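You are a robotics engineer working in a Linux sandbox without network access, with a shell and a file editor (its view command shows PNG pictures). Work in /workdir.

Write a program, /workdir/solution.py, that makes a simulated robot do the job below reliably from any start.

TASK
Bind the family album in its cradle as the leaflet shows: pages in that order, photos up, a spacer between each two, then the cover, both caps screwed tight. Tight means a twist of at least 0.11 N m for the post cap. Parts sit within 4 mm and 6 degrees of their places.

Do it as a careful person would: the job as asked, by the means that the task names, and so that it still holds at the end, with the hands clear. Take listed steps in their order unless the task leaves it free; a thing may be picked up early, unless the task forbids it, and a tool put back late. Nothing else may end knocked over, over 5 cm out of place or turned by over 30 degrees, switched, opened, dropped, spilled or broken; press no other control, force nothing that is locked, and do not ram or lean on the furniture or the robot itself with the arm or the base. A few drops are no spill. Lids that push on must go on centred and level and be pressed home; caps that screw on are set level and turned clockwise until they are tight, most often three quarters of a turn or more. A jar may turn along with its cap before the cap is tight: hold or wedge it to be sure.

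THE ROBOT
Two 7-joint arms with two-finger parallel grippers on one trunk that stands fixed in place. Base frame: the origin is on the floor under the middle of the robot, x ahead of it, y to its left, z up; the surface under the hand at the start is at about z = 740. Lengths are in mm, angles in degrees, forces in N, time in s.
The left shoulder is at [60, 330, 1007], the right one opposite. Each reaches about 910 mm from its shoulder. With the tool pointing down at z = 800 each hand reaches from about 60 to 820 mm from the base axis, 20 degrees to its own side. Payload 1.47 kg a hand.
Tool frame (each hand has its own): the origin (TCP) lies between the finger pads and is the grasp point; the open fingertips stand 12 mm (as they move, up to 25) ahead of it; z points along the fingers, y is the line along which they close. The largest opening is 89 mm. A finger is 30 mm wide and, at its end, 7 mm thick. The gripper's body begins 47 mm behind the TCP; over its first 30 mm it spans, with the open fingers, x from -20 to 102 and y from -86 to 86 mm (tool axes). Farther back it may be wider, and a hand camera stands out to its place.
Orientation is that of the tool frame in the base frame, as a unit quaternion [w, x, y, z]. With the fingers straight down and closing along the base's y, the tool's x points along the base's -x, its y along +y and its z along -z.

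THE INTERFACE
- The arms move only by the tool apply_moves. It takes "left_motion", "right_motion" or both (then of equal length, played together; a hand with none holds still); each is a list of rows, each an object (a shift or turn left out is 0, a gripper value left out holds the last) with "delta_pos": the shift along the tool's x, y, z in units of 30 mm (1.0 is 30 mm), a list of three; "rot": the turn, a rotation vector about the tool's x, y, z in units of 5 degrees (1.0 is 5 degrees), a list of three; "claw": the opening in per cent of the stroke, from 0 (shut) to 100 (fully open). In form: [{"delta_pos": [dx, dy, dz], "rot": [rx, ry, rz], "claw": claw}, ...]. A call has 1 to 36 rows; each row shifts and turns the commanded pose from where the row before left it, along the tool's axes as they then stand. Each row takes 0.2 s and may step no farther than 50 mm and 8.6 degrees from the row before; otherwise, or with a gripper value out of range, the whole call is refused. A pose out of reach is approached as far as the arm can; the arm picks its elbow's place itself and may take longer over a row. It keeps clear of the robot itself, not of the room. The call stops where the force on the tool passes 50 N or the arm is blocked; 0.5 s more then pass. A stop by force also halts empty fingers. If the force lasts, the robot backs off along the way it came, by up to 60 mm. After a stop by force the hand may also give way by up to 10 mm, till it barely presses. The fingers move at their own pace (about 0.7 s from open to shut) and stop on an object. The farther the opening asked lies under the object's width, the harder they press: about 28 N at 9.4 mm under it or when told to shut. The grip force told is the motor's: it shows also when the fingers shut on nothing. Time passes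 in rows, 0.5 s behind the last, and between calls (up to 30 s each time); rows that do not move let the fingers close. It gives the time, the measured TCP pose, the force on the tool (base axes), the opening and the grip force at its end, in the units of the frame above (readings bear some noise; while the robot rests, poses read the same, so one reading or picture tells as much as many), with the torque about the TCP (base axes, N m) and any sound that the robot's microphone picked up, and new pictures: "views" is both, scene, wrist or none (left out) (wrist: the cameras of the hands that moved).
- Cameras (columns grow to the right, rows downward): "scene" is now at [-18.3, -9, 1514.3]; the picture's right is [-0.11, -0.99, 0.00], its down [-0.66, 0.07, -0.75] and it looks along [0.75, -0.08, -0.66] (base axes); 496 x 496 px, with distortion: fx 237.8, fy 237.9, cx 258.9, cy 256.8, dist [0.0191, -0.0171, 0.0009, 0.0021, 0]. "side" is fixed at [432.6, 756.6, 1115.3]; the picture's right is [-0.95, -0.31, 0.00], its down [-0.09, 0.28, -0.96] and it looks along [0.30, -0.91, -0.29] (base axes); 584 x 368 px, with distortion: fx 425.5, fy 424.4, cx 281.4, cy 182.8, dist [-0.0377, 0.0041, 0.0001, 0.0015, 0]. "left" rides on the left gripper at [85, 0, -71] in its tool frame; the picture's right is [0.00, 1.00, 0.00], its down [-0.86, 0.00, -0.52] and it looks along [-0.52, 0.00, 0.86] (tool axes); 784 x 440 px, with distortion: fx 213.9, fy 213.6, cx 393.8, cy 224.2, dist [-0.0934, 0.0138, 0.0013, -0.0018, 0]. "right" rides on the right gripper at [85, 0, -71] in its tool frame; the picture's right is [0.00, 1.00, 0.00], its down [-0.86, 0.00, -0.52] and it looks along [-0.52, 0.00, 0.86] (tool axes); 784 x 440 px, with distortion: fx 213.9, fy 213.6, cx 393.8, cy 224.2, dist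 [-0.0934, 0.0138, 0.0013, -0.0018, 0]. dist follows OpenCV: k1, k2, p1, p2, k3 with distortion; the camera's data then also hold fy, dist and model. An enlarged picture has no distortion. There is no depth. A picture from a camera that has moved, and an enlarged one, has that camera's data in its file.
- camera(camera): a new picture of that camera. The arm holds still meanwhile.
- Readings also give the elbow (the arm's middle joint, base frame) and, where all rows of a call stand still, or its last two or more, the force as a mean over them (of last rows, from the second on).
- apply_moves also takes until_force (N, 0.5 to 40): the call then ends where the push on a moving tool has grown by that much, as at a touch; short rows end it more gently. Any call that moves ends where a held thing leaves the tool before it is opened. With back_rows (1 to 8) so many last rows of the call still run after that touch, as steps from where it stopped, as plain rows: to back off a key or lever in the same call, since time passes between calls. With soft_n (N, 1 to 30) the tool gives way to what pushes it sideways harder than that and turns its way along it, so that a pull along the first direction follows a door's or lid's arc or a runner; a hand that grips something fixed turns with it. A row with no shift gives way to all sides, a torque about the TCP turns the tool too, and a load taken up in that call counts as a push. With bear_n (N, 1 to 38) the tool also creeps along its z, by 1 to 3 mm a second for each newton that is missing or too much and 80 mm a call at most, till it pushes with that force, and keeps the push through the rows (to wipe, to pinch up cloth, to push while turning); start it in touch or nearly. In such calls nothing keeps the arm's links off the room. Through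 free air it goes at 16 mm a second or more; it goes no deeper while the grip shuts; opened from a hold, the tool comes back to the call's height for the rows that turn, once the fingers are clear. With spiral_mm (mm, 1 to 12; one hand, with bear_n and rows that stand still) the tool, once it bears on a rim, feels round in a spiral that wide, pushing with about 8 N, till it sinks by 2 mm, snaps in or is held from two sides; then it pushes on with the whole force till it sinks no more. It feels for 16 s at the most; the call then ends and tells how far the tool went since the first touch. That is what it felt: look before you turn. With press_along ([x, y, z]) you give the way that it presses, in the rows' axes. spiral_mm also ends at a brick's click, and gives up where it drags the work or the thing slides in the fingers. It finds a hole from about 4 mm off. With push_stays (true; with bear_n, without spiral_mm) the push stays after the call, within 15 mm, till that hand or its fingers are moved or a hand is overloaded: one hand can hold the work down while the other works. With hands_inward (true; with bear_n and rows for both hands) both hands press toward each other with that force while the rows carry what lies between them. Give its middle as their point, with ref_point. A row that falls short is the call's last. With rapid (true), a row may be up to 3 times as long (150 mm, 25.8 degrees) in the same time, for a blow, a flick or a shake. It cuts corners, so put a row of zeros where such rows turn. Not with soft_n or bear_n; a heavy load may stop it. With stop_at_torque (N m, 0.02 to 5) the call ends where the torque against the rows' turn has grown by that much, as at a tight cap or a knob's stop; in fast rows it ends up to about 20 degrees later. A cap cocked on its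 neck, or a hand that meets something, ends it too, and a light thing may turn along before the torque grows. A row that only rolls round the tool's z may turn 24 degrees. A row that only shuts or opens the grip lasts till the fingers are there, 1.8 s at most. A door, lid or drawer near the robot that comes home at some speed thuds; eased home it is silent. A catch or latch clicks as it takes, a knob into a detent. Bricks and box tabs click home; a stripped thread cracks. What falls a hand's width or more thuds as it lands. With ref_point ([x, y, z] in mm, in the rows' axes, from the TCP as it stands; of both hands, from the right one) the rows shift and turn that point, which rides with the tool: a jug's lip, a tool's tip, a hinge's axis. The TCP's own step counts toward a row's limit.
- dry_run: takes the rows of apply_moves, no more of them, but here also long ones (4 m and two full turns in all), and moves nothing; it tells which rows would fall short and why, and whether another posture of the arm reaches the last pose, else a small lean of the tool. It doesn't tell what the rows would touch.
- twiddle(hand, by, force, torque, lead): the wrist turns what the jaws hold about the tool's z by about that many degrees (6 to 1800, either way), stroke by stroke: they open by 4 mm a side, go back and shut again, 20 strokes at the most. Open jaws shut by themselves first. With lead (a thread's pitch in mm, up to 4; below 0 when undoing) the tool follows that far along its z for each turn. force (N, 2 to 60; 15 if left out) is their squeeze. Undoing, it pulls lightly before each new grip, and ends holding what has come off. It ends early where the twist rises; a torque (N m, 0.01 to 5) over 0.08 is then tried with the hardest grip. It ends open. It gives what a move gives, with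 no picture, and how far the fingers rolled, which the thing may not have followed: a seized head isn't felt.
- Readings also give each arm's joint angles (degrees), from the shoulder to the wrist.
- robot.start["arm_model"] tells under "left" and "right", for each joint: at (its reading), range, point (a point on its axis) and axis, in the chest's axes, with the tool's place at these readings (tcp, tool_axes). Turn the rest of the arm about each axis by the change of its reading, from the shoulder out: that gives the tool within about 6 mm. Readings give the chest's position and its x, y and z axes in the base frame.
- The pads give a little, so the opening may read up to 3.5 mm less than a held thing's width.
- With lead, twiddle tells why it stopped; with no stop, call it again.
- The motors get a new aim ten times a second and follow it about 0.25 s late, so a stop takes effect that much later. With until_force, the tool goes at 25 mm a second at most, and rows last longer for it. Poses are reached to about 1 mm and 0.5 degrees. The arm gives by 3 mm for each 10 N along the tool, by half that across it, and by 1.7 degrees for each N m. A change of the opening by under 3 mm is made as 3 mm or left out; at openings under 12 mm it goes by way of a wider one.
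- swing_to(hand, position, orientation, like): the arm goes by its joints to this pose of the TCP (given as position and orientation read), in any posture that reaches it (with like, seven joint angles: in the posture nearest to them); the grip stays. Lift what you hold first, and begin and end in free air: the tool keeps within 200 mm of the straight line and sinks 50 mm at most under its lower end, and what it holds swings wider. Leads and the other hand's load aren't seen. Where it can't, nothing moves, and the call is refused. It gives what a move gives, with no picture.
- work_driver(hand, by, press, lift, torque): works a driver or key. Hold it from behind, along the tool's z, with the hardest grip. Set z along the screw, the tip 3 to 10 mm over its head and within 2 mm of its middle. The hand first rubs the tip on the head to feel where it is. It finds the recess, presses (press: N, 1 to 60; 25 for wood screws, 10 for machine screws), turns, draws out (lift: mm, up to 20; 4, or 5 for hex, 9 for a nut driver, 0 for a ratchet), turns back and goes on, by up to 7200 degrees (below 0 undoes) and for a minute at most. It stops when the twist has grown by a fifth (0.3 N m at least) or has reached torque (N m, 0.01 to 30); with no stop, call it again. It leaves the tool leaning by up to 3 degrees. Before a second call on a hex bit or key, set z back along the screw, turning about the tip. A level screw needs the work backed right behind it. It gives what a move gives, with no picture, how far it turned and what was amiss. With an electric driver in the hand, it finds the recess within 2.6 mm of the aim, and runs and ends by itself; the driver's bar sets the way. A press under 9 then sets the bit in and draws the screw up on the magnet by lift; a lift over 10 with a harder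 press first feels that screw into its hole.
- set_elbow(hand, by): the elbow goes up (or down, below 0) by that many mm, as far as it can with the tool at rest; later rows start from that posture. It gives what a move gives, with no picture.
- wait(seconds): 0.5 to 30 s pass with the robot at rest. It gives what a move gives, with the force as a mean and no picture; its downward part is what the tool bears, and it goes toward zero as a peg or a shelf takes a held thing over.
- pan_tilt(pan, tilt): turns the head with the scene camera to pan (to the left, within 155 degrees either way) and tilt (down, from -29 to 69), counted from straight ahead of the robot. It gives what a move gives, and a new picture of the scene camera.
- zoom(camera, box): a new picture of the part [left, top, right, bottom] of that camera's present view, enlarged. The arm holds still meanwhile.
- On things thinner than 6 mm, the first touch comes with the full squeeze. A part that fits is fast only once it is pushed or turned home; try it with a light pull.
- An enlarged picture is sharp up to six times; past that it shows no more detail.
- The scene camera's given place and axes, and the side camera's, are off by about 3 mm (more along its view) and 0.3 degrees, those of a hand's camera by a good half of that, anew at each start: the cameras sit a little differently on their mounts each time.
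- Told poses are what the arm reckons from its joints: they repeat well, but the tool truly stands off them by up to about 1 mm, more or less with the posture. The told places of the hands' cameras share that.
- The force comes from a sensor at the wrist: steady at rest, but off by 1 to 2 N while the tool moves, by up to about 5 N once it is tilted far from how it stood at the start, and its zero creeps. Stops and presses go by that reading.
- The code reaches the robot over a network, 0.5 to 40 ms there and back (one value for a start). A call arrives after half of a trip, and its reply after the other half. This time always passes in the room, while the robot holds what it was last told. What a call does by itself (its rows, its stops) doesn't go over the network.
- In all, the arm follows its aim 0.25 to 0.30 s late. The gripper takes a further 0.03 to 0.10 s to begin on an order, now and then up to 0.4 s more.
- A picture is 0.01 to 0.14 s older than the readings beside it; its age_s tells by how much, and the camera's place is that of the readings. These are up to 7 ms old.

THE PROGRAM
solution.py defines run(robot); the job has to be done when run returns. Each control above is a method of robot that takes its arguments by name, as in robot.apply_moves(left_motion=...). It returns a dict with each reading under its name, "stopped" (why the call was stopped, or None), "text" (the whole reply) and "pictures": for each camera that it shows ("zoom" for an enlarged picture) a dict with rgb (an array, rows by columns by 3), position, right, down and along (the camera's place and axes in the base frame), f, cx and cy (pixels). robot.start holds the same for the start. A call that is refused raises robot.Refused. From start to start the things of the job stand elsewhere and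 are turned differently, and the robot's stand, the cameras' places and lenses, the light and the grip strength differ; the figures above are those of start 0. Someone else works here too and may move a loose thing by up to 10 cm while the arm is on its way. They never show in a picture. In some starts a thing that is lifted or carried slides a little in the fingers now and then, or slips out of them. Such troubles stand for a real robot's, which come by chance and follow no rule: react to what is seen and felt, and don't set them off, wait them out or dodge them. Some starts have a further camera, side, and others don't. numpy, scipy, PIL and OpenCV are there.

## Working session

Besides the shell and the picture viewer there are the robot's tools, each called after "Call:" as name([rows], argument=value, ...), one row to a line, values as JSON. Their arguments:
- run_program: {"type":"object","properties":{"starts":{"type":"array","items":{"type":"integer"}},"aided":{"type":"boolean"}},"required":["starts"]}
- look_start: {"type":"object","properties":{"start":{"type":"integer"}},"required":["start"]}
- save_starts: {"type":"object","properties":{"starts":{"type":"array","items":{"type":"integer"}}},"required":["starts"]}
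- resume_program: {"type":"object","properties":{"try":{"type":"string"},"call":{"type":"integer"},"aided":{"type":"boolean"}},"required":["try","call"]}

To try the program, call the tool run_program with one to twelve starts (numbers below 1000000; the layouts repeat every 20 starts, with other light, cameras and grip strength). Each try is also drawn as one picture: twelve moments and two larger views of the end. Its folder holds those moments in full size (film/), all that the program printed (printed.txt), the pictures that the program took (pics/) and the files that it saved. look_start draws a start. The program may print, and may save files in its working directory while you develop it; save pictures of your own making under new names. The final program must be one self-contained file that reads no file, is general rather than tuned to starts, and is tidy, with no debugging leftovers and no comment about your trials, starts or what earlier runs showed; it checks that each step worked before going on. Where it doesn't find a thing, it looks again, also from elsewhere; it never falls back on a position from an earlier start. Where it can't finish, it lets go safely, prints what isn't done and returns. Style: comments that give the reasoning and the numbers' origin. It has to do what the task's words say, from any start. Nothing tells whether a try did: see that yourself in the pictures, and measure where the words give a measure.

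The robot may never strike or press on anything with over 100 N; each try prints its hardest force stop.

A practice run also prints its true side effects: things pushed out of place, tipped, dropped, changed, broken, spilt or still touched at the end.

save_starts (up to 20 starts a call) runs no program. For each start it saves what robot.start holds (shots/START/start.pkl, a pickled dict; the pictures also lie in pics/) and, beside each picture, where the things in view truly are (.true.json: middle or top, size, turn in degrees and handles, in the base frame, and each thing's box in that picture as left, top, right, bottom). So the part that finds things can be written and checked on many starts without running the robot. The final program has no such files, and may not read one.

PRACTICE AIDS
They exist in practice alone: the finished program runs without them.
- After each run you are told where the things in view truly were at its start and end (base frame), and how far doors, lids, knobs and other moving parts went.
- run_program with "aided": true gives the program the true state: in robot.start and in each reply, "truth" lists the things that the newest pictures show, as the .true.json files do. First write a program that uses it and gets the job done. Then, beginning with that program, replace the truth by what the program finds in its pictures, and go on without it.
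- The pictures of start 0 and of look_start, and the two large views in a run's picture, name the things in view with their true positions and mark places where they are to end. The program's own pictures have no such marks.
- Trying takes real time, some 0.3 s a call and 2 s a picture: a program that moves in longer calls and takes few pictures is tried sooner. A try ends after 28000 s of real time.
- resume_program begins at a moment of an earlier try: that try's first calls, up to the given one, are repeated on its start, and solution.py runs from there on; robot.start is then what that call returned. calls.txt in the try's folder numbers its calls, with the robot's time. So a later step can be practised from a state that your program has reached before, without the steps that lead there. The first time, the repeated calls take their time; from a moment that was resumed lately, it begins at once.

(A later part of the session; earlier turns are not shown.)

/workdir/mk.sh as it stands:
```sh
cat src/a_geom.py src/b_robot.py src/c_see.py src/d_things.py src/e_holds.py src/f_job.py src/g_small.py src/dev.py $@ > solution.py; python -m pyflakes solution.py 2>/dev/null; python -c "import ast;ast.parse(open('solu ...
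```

```bash
cd /workdir && sh mk.sh && wc -l src/*.py solution.py && cat src/a_geom.py src/b_robot.py
```

```text
    93 src/a_geom.py
   255 src/b_robot.py
   121 src/c_see.py
   155 src/d_things.py
    30 src/dev.py
    96 src/e_holds.py
   514 src/e_job.py
   514 src/e_job_old.py
   385 src/f_job.py
   354 src/g_small.py
    11 src/res.py
     1 src/tab.py
    37 src/x0.py
    81 src/x1.py
    43 src/x2.py
    13 src/x3.py
    14 src/x4.py
    34 src/x5.py
    12 src/x6.py
     9 src/x7.py
    12 src/x8.py
  1489 solution.py
  4273 total
"""Bind the family album: four pages with spacers between them, the cover, two caps.

The right hand lifts each sheet out of the rack from above and passes it to the left
hand, which lays it over the posts from the robot's side (the rack leaves no room for
a level right hand).  The right hand's camera lines holes and posts up meanwhile.
The left hand sets the spacers and the caps under its own camera.

Lengths are in mm and angles in degrees, in the base frame unless said otherwise.
"""
import copy
import itertools

import cv2
import numpy as np
from scipy.optimize import linear_sum_assignment
from scipy.spatial.transform import Rotation

X, Y, Z = np.eye(3)


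class Trouble(Exception):
    """A step did not work."""


# ---------------------------------------------------------------- geometry

def unit(v):
    return v / np.linalg.norm(v, axis=-1, keepdims=True)


def turn(axis, degrees):
    return Rotation.from_rotvec(unit(np.asarray(axis, float)) * np.radians(degrees)).as_matrix()


def heading(v):
    return np.degrees(np.arctan2(v[1], v[0]))


def level(degrees):
    """The level unit vector with this heading."""
    return turn(Z, degrees) @ X


def axes(x, z):
    return np.column_stack([x, np.cross(z, x), z])


class Pose:
    """A place and an orientation.  `a @ b` chains poses or maps points."""

    def __init__(self, p, R=np.eye(3)):
        self.p, self.R = np.array(p, float), np.array(R, float)

    def __matmul__(self, other):
        if isinstance(other, Pose):
            return Pose(self.p + self.R @ other.p, self.R @ other.R)
        return np.asarray(other, float) @ self.R.T + self.p

    def inverse(self):
        return Pose(-self.R.T @ self.p, self.R.T)

    def shifted(self, by):
        return Pose(self.p + by, self.R)

    def at_height(self, z):
        return Pose([self.p[0], self.p[1], z], self.R)

    def backed(self, by):
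        """Moved back along its own z."""
        return self.shifted(-by * self.R[:, 2])

    def turned(self, axis, degrees, about=None):
        about = self.p if about is None else about
        R = turn(axis, degrees)
        return Pose(about + R @ (self.p - about), R @ self.R)

    def twist_to(self, other):
        """The rotation vector (degrees, own axes) that leads to the other orientation."""
        return Rotation.from_matrix(self.R.T @ other.R).as_rotvec(degrees=True)

    def toward(self, other, share):
        R = Rotation.from_rotvec(self.twist_to(other) * share, degrees=True).as_matrix()
        return Pose(self.p + (other.p - self.p) * share, self.R @ R)

    def gap(self, other):
        return np.linalg.norm(other.p - self.p), np.linalg.norm(self.twist_to(other))


def downward(camera_heading, lean=0):
    """Fingers down, the camera on the given side, the tips swung that way by `lean`."""
    x = level(camera_heading)
    return turn(np.cross(x, Z), lean) @ axes(x, -Z)


# ---------------------------------------------------------------- the robot

# Link lengths, read off robot.start["arm_model"] with all joints at zero: (along, across).
UPPER_ARM, FOREARM, WRIST = (293.0, 52.5), (342.5, 77.5), (247.0, 76.0)
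FULL_STRETCH = 645   # shoulder to wrist; the straight arm spans 648.8
EASY_STRETCH = 628   # up to here the elbow is bent enough to follow rows well
STROKE = 89.0        # the largest opening
TIP = 24.0           # nearly shut fingertips stand this far ahead of the TCP
ROW_TIME = 0.2
LENS = np.array([85.0, 0, -71])   # a hand's camera in the tool frame; it looks 31 degrees inward


class Hand:
    """One arm with its gripper.  Rows are relative, so it keeps the commanded pose."""

    def __init__(self, cell, name):
        self.cell, self.name = cell, name
        self.side = 1 if name == "right" else -1
        model = cell.state["arm_model"][name]
        self.low, self.high = np.array(model["range"]).T
        self.shoulder = np.array(cell.state["chest position"]) + model["point"][0]
        self.aim = self.pose
        self.mount_error = np.zeros(3)   # of its camera, in the tool's axes
        self.load = None                 # the pose of what it holds, in the tool frame
        self.way_back = []               # the poses passed since that was taken
        # Out to the side, the arm is in the way of neither the other nor the head.
        self.rest = Pose([330, -480 * self.side, 1100], downward(0))

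    def read(self, what):
        return np.array(self.cell.state[f"{self.name}_{what}"], float)

    @property
    def pose(self):
        w, x, y, z = self.read("orientation")
        return Pose(self.read("position"), Rotation.from_quat([x, y, z, w]).as_matrix())

    @property
    def width(self):
        return float(self.read("width"))

    @property
    def holds(self):
        return self.load is not None and self.width > 1

    def stretch(self, pose):
        """The least distance from shoulder to wrist with which a pose can be held."""
        d = pose.backed(WRIST[0]).p - self.shoulder
        along = d @ pose.R[:, 2]
        return np.hypot(along, np.sqrt(d @ d - along ** 2) - WRIST[1])

    def least_lean(self, *pose_makers, least=0):
        """The least lean with which all these poses (functions of it) are in easy reach."""
        leans = range(least, 37, 2)
        stretch = [max(self.stretch(make(lean)) for make in pose_makers) for lean in leans]
        return leans[np.argmin(np.maximum(stretch, EASY_STRETCH))]

    def azimuth(self, point):
        return heading(point - self.shoulder)

    def postures(self, pose):
        """All joint sets that reach a pose, with elbow and wrist places.

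        The last joint fixes the wrist.  The forearm then has to be square to the sixth
        axis and at a known angle to the line from the shoulder, which leaves two ways.
        """
        def dot(a, b):
            return (a * b).sum(-1, keepdims=True)

        def angle(a, b, about):
            return np.arctan2(dot(np.cross(a, b), about), dot(a, b))

        x, y, z = pose.R.T
        q7 = np.radians(np.arange(-174, 175, 3.0))[:, None]
        c, s = np.cos(q7 * self.side), np.sin(q7 * self.side)
        x6, y6 = s * y - c * x, -s * x - c * y
        wrist = pose.p - WRIST[0] * z + WRIST[1] * x6
        span = np.linalg.norm(wrist - self.shoulder, axis=1, keepdims=True)
        line = (wrist - self.shoulder) / span
        upper, fore = np.hypot(*UPPER_ARM), np.hypot(*FOREARM)
        found = []
        with np.errstate(invalid="ignore"):
            cone = (np.arccos((fore ** 2 + span ** 2 - upper ** 2) / (2 * fore * span))
                    + np.arctan2(FOREARM[1], FOREARM[0]))
            a, b = dot(line, z), dot(line, x6)
            for way, flip in itertools.product((1, -1), repeat=2):
                q6 = -np.arctan2(b, a) - way * np.arccos(np.cos(cone) / np.hypot(a, b))
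                z5 = np.cos(q6) * z - np.sin(q6) * x6
                x4 = np.cos(cone) * unit(z5 - dot(z5, line) * line) - np.sin(cone) * line
                y4 = np.cross(z5, x4)
                elbow = wrist - FOREARM[0] * z5 + FOREARM[1] * x4
                up = unit(elbow - self.shoulder)
                z3 = (UPPER_ARM[0] * up - UPPER_ARM[1] * np.cross(y4, up)) / upper
                q1 = np.arctan2(flip * z3[:, 1:2], flip * z3[:, :1])
                y2 = np.hstack([-np.sin(q1), np.cos(q1), 0 * q1])
                q = np.degrees(np.hstack([
                    self.side * q1, flip * np.arccos(z3[:, 2:]), self.side * angle(y2, y4, z3),
                    angle(z3, z5, y4) % (2 * np.pi), self.side * angle(y4, y6, z5),
                    (q6 + np.pi) % (2 * np.pi) - np.pi, q7]))
                found.append(np.hstack([q, elbow])[((q > self.low) & (q < self.high)).all(1)])
        found = np.vstack(found)
        return found[:, :7], found[:, 7:]

    def swing(self, pose):
        """Go by the joints, into the plainest posture: elbow up, joints off their ends."""
        q, elbow = self.postures(pose)
        if not len(q):
            raise Trouble(f"the {self.name} hand cannot reach {pose.p.round()}")
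        room = np.minimum(q - self.low, self.high - q).min(1)
        # A sixth joint below zero would hang the wrist under a level tool.
        merit = np.minimum(room, 45) + elbow[:, 2] / 5 - np.abs(q[:, 2]) / 4 - 200 * (q[:, 5] < 10)
        x, y, z, w = Rotation.from_matrix(pose.R).as_quat()
        reply = self.cell.call("swing_to", hand=self.name, position=pose.p.tolist(),
                               orientation=[w, x, y, z], like=q[np.argmax(merit)].tolist())
        self.arrive(pose, reply["stopped"])

    def move(self, *poses, speed=200, spin=40, width=None, **stops):
        """Go straight through the poses (mm/s, degrees/s).  With a stop condition,
        tell whether it was met; any other stop is trouble."""
        rows, last = [], self.aim
        for goal in poses:
            far, round_ = last.gap(goal)
            count = max(1, int(np.ceil(max(far / speed, round_ / spin) / ROW_TIME - 0.01)))
            start = last
            for i in range(count):
                # The robot takes rows to a tenth of a mm and degree; the rest goes into the next.
                step = start.toward(goal, (i + 1) / count)
                shift, twist = (last.inverse() @ step.p).round(1), last.twist_to(step).round(1)
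                last = last @ Pose(shift, Rotation.from_rotvec(twist, degrees=True).as_matrix())
                row = {"delta_pos": (shift / 30).tolist(), "rot": (twist / 5).tolist()}
                if width is not None:
                    row["claw"] = min(100, 100 * width / STROKE)
                rows.append((row, last))
        for first in range(0, len(rows), 36):
            part = rows[first:first + 36]
            motion = {f"{self.name}_motion": [row for row, _ in part]}
            stopped = self.cell.call("apply_moves", **motion, **stops)["stopped"]
            if stopped and stops and "asked" in stopped:
                self.aim = self.pose
                return True
            self.arrive(part[-1][1], stopped)
        return False

    def arrive(self, goal, stopped):
        far, round_ = self.pose.gap(goal)
        if stopped or far > 6 or round_ > 3:
            self.aim = self.pose
            raise Trouble(f"the {self.name} hand did not get to {goal.p.round()}: "
                          f"{stopped or f'{far:.0f} mm and {round_:.0f} degrees short'}")
        self.aim = goal

    def grip(self, width):
        self.move(self.aim, width=width)

    def carry(self, *poses, **pace):
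        self.move(*poses, **pace)
        self.way_back += poses

    def put_back(self):
        """Go back the way it came, and feel for the end."""
        place, *way = self.way_back
        self.rise(way[-1].p[2] if way else 0)
        self.move(*way[::-1], speed=100, spin=30)
        self.move(place, until_force=3)
        self.load = None

    def rise(self, z):
        """Go up to a height, and in toward the shoulder where the reach asks for it."""
        goal = self.aim.at_height(max(z, self.aim.p[2]))
        for _ in range(30):
            if self.stretch(goal) > EASY_STRETCH:
                goal = goal.shifted(-10 * level(self.azimuth(goal.p)))
        try:
            self.move(goal)
        except Trouble:
            # Close to the trunk the arm may stop a little short, which is high enough.
            if self.pose.p[2] < z - 50:
                raise


def tones(rgb):
    """Brightness and two colour ratios, as logarithms: contrasts then hold in any light."""
    r, g, b = np.moveaxis(np.log(rgb.astype(np.float32) + 16), -1, 0)
    return np.dstack([(r + g + b) / 3, r - g, g - b])


class View:
    """A picture with its camera's geometry."""

    def __init__(self, picture, camera):
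        self.rgb, self.camera = picture["rgb"], camera
        self.tones = tones(self.rgb)
        self.pose = Pose(picture["position"],
                         np.column_stack([picture[k] for k in ("right", "down", "along")]))
        self.f = np.array([picture["f"], picture.get("fy", picture["f"])])
        self.centre = np.array([picture["cx"], picture["cy"]])
        self.dist = picture.get("dist")

    def project(self, points):
        q = (np.asarray(points, float) - self.pose.p) @ self.pose.R
        xy = q[..., :2] / np.maximum(q[..., 2:], 1)
        if self.dist is not None:
            # Only used to aim a zoom, so the radial terms are enough.
            r2 = np.minimum((xy ** 2).sum(-1, keepdims=True), 5)
            xy = xy * (1 + self.dist[0] * r2 + self.dist[1] * r2 ** 2)
        return self.centre + self.f * xy

    def scale(self, point):
        """Pixels to the mm at a point."""
        return self.f[0] / max((point - self.pose.p) @ self.pose.R[:, 2], 1)


class Cell:
    """The robot with its latest readings and its cameras."""

    def __init__(self, robot):
        self.robot, self.state = robot, dict(robot.start)
        self.left, self.right = Hand(self, "left"), Hand(self, "right")
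        self.hands = {"left": self.left, "right": self.right}
        self.cameras = {name: View(shot, name) for name, shot in robot.start["pictures"].items()}
        self.mounts = {name: hand.pose.inverse() @ self.cameras[name].pose
                       for name, hand in self.hands.items()}

    def call(self, control, **arguments):
        try:
            reply = getattr(self.robot, control)(**arguments)
        except self.robot.Refused as why:
            raise Trouble(f"{control} was refused: {why}") from None
        self.state.update(reply)
        return reply

    def turn_head(self, point):
        d = point - self.cameras["scene"].pose.p
        tilt = np.degrees(np.arctan2(-d[2], np.hypot(d[0], d[1])))
        reply = self.call("pan_tilt", pan=float(heading(d)), tilt=float(min(tilt, 68)))
        self.cameras["scene"] = View(reply["pictures"]["scene"], "scene")

    def look(self, camera, points, margin):
        """An enlarged picture that holds the points and a margin round them."""
        whole = self.cameras[camera]
        if camera in self.hands:
            whole.pose = self.hands[camera].pose @ self.mounts[camera]
        ring = margin * np.array([level(a) for a in range(0, 360, 45)])
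        pixels = whole.project((np.reshape(points, (-1, 1, 3)) + ring).reshape(-1, 3))
        size = np.array(whole.rgb.shape[1::-1])
        low, high = np.clip(pixels.min(0), 0, size), np.clip(pixels.max(0), 0, size)
        half = np.maximum(high - low, size / 6) / 2   # pictures are sharp up to six times
        middle = np.clip((low + high) / 2, half, size - half)
        box = np.round([*(middle - half), *(middle + half)]).astype(int).tolist()
        view = View(self.call("zoom", camera=camera, box=box)["pictures"]["zoom"], camera)
        if camera in self.hands:
            hand = self.hands[camera]
            view.pose = view.pose.shifted(hand.pose.R @ hand.mount_error)
        return view
```

```bash
cd /workdir && cat src/c_see.py
```

```text
# ---------------------------------------------------------------- outlines in pictures

class Outline:
    """Points on the rim of a flat face (z = 0), their outward directions, and the
    thickness of what lies under the face.  `shade` weighs brightness against colour:
    it is low for things whose glints and lit walls would draw false rims."""

    def __init__(self, *parts, thickness=0.0, shade=1.0):
        self.rim, self.out = (np.vstack(column) for column in zip(*parts))
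        self.thickness, self.shade = thickness, shade

    def silhouette(self, view, pose):
        """Where a wall faces the camera, its foot stands out instead of the rim."""
        eye = pose.inverse() @ view.pose.p
        facing = ((eye - self.rim) * self.out).sum(1) > 0
        return self.rim - self.thickness * np.outer(facing == (eye[2] > 0), Z)


def edge(start, end, count):
    """A straight rim with the inside on its left."""
    start, end = np.array([*start, 0.0]), np.array([*end, 0.0])
    share = (np.arange(count)[:, None] + 0.5) / count
    return start + share * (end - start), np.tile(np.cross(unit(end - start), Z), (count, 1))


def box(x, y, counts):
    corners = [(-x, -y), (x, -y), (x, y), (-x, y), (-x, -y)]
    return [edge(corners[i], corners[i + 1], counts[i % 2]) for i in range(4)]


def ring(x, y, radius, count):
    """A round rim; a radius below zero makes it a hole's."""
    out = np.array([level(a) for a in np.arange(count) * 360 / count])
    return np.array([x, y, 0]) + radius * out, out


def spread(most, step):
    count = np.ceil(most / step)
    return np.arange(-count, count + 1) * step


def scan(view, outline, pose, reach, step, turns=(0,), tint=None, plane=np.eye(3), count=1, apart=20):
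    """Try an outline at all shifts and turns within a plane.  Gives the best (score, pose)
    pairs; the score, 0 to 1, is the contrast across the rim where the inside has the tint."""
    scale = view.scale(pose.p)
    image = cv2.GaussianBlur(view.tones, (0, 0), max(0.6, 0.3 * step * scale))
    likeness = np.ones(image.shape[:2]) if tint is None else tint(image)
    image = np.dstack([image, likeness]).astype(np.float32)
    lens = np.array([[view.f[0], 0, view.centre[0]], [0, view.f[1], view.centre[1]], [0, 0, 1]])
    half = np.ceil(np.ones(2) * reach / step).astype(int)
    first = -step * plane[:, :2] @ half
    weights = np.array([[outline.shade ** 2, 1.0, 1, 0]])

    def seen(point):
        """The picture at this point of the outline, for every shift."""
        grid = np.column_stack([step * plane[:, :2], point + first - view.pose.p])
        return cv2.warpPerspective(image, lens @ view.pose.R.T @ grid, tuple(2 * half + 1),
                                   flags=cv2.INTER_LINEAR | cv2.WARP_INVERSE_MAP,
                                   borderMode=cv2.BORDER_REPLICATE)

    scores = np.zeros((len(turns), *(2 * half[::-1] + 1)), np.float32)
    for score, angle in zip(scores, turns):
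        turned = pose.turned(plane[:, 2], angle)
        rim, out = turned @ outline.silhouette(view, turned), outline.out @ turned.R.T
        across = unit(np.cross(rim - view.pose.p, np.cross(turned.R[:, 2], out)))
        across *= np.sign((across * out).sum(1, keepdims=True)) * max(step, 1.5 / scale)
        for inner, outer in zip(rim - across, rim + across):
            inside = seen(inner)
            contrast = cv2.transform((inside - seen(outer)) ** 2, weights)
            score += inside[..., 3] * contrast / (contrast + 0.04) / len(rim)
    best, found = scores.max(0), []
    rows, columns = np.indices(best.shape)
    for _ in range(count):
        row, column = np.unravel_index(np.argmax(best), best.shape)
        turned = pose.turned(plane[:, 2], turns[np.argmax(scores[:, row, column])])
        found.append((float(best[row, column]),
                      turned.shifted(first + step * plane[:, :2] @ [column, row])))
        best[np.hypot(rows - row, columns - column) * step < apart] = 0
    return found


def refine(view, outline, pose, slack, band, tint=None):
    """Pull an outline onto the edges that lie within `band` mm of it.  `slack` tells how
    far it may go along and about its own axes (mm, degrees; 0 fixes).  Gives the pose
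    and the share of the rim that has an edge."""
    image = cv2.GaussianBlur(view.tones, (0, 0), 0.8)
    scale = view.scale(pose.p)
    slack, amount = np.array(slack, float), np.zeros(6)

    def placed(amount):
        x = amount * slack
        return pose @ Pose(x[:3], Rotation.from_rotvec(x[3:], degrees=True).as_matrix())

    for window in np.geomspace(max(band * scale, 2), 1.5, 8):
        now = placed(amount)
        rim = outline.silhouette(view, now)
        pixels = view.project(now @ rim)
        along, out = (view.project(now @ (rim + 0.1 * way)) - pixels
                      for way in (np.cross(Z, outline.out), outline.out))
        normal = unit(along[:, ::-1] * [1, -1])
        normal *= np.sign((normal * out).sum(1, keepdims=True))
        offsets = np.arange(-2 * window - 3, 2 * window + 3, 0.25)
        line = (pixels[:, None] + offsets[:, None] * normal[:, None]).astype(np.float32)
        profile = cv2.remap(image, line, None, cv2.INTER_CUBIC, borderMode=cv2.BORDER_REPLICATE)
        slope = np.linalg.norm((profile[:, 12:-8] - profile[:, 8:-12]) * [outline.shade, 1, 1], axis=2)
        offsets = offsets[10:-10]
        peak = (slope >= np.roll(slope, 1, 1)) & (slope >= np.roll(slope, -1, 1))
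        peak[:, [0, -1]] = False
        # Faint edges count little; so do far ones, and those with another colour inside.
        merit = peak * slope / (slope + 0.03) * np.exp(-0.5 * (offsets / window) ** 2)
        likeness = 1 if tint is None else 0.2 + 0.8 * tint(profile[:, :-20])
        best = np.argmax(merit * likeness, axis=1)
        miss, weight = offsets[best], (merit * likeness).max(1) ** 2
        moves = np.column_stack([
            ((view.project(placed(amount + 1e-3 * e) @ rim) - pixels) * normal).sum(1) / 1e-3
            for e in np.eye(6)])
        amount += np.linalg.solve(moves.T @ (weight[:, None] * moves) + np.eye(6),
                                  moves.T @ (weight * miss) - amount)
    return placed(amount), float((merit.max(1) > 0.3).mean())
```

```bash
cd /workdir && cat src/d_things.py
```

```text
# ---------------------------------------------------------------- the things

# Heights: the table's is given; the others are measured up from it on the parts.
TABLE = 740.0
BACK_TOP = TABLE + 48
POST_TIP = TABLE + 75
SHOULDER = POST_TIP - 7      # the 5 mm thread ends on the 6 mm shaft
RACK_TOP = TABLE + 190
FENCE_TOP = TABLE + 50
RAIL_TOP = TABLE + 15
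TRAY_FLOOR = TABLE + 5
PAGE, COVER, SPACER, CAP_HEIGHT = 2.0, 3.0, 3.0, 11.0   # thicknesses
SPACER_WIDTH, CAP_WIDTH = 22.0, 20.0
RAILS = np.array([-5.0, 50])                            # across the tray, from its middle
PAIR = np.array([[-40.0, 0, 0], [40, 0, 0]])            # posts, and holes, about their middle

# A sheet's frame: origin in the middle of the photo side, x from the holes to the free
# end, z out of the photos.  Its holes' frame has x along them, like the posts' frame.
SHEET_CORNERS = np.array([[x, y, 0.0] for x in (-90, 90) for y in (-65, 65)])
SHEET_HOLES = Pose([-78, 0, 0], axes(Y, Z))


def sheet_end(depth, count):
    """The free end of a sheet, with so much of both sides."""
    return Outline(edge((90 - depth, -65), (90, -65), count), edge((90, -65), (90, 65), 12),
                   edge((90, 65), (90 - depth, 65), count), thickness=PAGE, shade=0.6)


def holes(count):
    return [ring(x, 0, -4, count) for x in PAIR[:, 0]]


SHEET = Outline(*box(90, 65, (14, 10)), thickness=PAGE)
HOLES = Outline(*holes(16), thickness=PAGE)
BOUND_END = Outline(*holes(16), edge((65, -30), (65, 12), 6), edge((65, 12), (-65, 12), 12),
                    edge((-65, 12), (-65, -30), 6), thickness=PAGE)
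STRIP = Outline(*box(65, 11, (8, 3)), thickness=SPACER)
HOLED_STRIP = Outline(*box(65, 11, (16, 8)), *holes(16), thickness=SPACER)
CAP = Outline(ring(0, 0, CAP_WIDTH / 2, 32), thickness=CAP_HEIGHT - 1)
CAP_FACE = Outline(ring(0, 0, CAP_WIDTH / 2 - 0.9, 32))   # inside the chamfer
BORE = Outline(ring(0, 0, -2.6, 16))
CAP_SIDE = Outline(*box(CAP_HEIGHT / 2, CAP_WIDTH / 2, (5, 10)))   # lying with its axis along x
TRAY = Outline(*box(100, 100, (8, 8)), thickness=15)
LEAFLET = Outline(*box(210, 148.5, (8, 6)))   # an A3 board
FENCE = Outline(edge((74.4, -100), (74.4, 21.4), 8), edge((74.4, 21.4), (-74.4, 21.4), 12),
                edge((-74.4, 21.4), (-74.4, -100), 8))   # the cradle's, about the posts' right place
ENDPAPER = Outline(*box(60.5, 75.6, (8, 10)))   # on the album's back; its middle is 88.4 from the posts


def tinted(colour, brightness, ratios):
    """How like a colour each pixel is, given how far brightness and ratios may stray."""
    spread = np.array([brightness, ratios, ratios])
    return lambda image: 1 / (1 + (((image - colour) / spread) ** 2).sum(-1) ** 2)


WHITE = tinted((5.45, 0.05, 0.14), 0.8, 0.22)
GREY = tinted((4.7, 0.12, 0.1), 0.9, 0.21)
WOOD = tinted((5.3, 0.17, 0.33), 0.6, 0.22)
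BRASS = tinted((4.9, 0.3, 0.95), 2.0, 0.42)


def pale_wood(image):
    """Strong light washes the wood out to white."""
    return np.maximum(WOOD(image), WHITE(image))


def colour_at(view, points):
    pixels = view.project(points).astype(np.float32)[None]
    return np.median(cv2.remap(view.tones, pixels, None, cv2.INTER_LINEAR)[0], axis=0)


def sheet_colour(view, pose):
    """The colour of the margin at the free end, which no photo covers."""
    return colour_at(view, pose @ [[86, y, 0] for y in range(-56, 57, 8)])


def colour_gaps(wanted, seen):
    """Squared differences of all pairs of colours; brightness counts half."""
    return (((np.array(wanted)[:, None] - np.array(seen)) * [0.5, 1, 1]) ** 2).sum(-1)


def brass_only(view, point, size):
    """The view with small brass things white and all else black.  Brass is yellower
    than any page, or else glints; both count from the surroundings' median colour."""
    around = tones(cv2.medianBlur(view.rgb, min(2 * int(size * view.scale(point) / 2) + 1, 201)))
    lead = view.tones - around
    yellow = lead[..., 2] / np.maximum(0.9 - around[..., 2], 0.3)
    glint = lead[..., 0] / np.clip(5.5 - around[..., 0], 0.25, 0.7)
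    share = np.clip((np.maximum(yellow, 0) + np.maximum(glint, 0) - 0.2) / 0.6, 0, 1)
    bare = copy.copy(view)
    bare.tones = share[..., None] * np.float32([0.5, 0, 0])
    return bare


def post_outline(view, spine, posts, lowest):
    """The posts' silhouette, drawn in the plane of their tips: each slice of a post is
    a disc there, shifted toward the camera's foot."""
    eye = spine.inverse() @ view.pose.p
    slices = [(0, 1.7), (0.9, 2.65)] + [(d, 2.65 if d < 7 else 3) for d in np.arange(2, lowest, 0.5)]
    parts = []
    for post in posts:
        toward = unit((eye - post) * [1, 1, 0])
        discs = [((eye + (post - depth * Z - eye) * eye[2] / (eye[2] + depth)) * [1, 1, 0],
                  radius * eye[2] / (eye[2] + depth)) for depth, radius in slices]
        centres, radii = (np.array(column) for column in zip(*discs))
        out = np.array([turn(Z, a) @ -toward for a in np.linspace(-80, 80, 11)])
        outermost = np.argmax(out @ centres.T + radii, axis=1)
        parts.append((centres[outermost] + radii[outermost, None] * out, out))
        for side in (np.cross(Z, toward), np.cross(toward, Z)):
            down = np.linspace(2, len(slices) - 1, 4).astype(int)
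            parts.append((centres[down] + radii[down, None] * side, np.tile(side, (4, 1))))
    return Outline(*parts)


def standing(x, y, lean=3):
    """A sheet in the rack, holes down, facing the robot and leaning back."""
    return Pose([x, y, RACK_TOP - 90], turn(Y, lean) @ axes(Z, -X))


def read_leaflet(view, pose):
    """The colours of the pages in the order of the steps, then the cover's.

    The steps fill a grid of panels, 101.5 by 86 mm; 2, 4, 6 and 8 each show a page.
    Its bare margin beside the holes runs from (-70, 85) to (-79, 64) in panel 2."""
    margin = np.linspace([-70, 85, 0], [-79, 64, 0], 9)
    margin = np.vstack([margin + dx * X for dx in (-2, 0, 2)])
    pages = [margin + [203 * column, -86 * row, 0] for row in (0, 1) for column in (0, 1)]
    cover = np.linspace([125, -85, 0], [175, -85, 0], 9)   # in the last panel, from above
    return [colour_at(view, pose @ points) for points in pages + [cover]]


def find_posts(view, guess, reach, stack_top, posts=PAIR):
    """The posts' frame (at their tips, x from the near to the far one), or None.
    A single post tells neither the turn nor the depth."""
    view, visible = brass_only(view, guess.p, 18), min(POST_TIP - stack_top, 12)
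    both = len(posts) - 1
    for reach, step, turns in ((reach, 1.2, both * reach / 3), (2, 0.5, both * 1.5)):
        score, guess = scan(view, post_outline(view, guess, posts, visible), guess, reach, step,
                            spread(turns, step), lambda image: 2 * image[..., 0])[0]
    pose, share = refine(view, post_outline(view, guess, posts, visible), guess,
                         (2, 2, 2 * both, 0, 0, 2 * both), 0.8)
    DBG(score, share, pose)
    return pose if score > 0.28 and share > 0.6 else None


def locate(view, outline, guess, reach, turns, step, slack, tint=None, plane=np.eye(3), least=0.5):
    """The pose of a thing within `reach` mm and `turns` degrees of a guess, or None."""
    size = np.linalg.norm(outline.rim, axis=1).max()
    score, pose = scan(view, outline, guess, reach, step, spread(turns, np.degrees(step / size)),
                       tint, plane)[0]
    pose, share = refine(view, outline, pose, slack, 1.5 * step, tint)
    DBG(_sys._getframe(1).f_code.co_name, score, share, pose, 'moved', guess.inverse() @ pose)
    return pose if score > least and share > 0.6 else None
```

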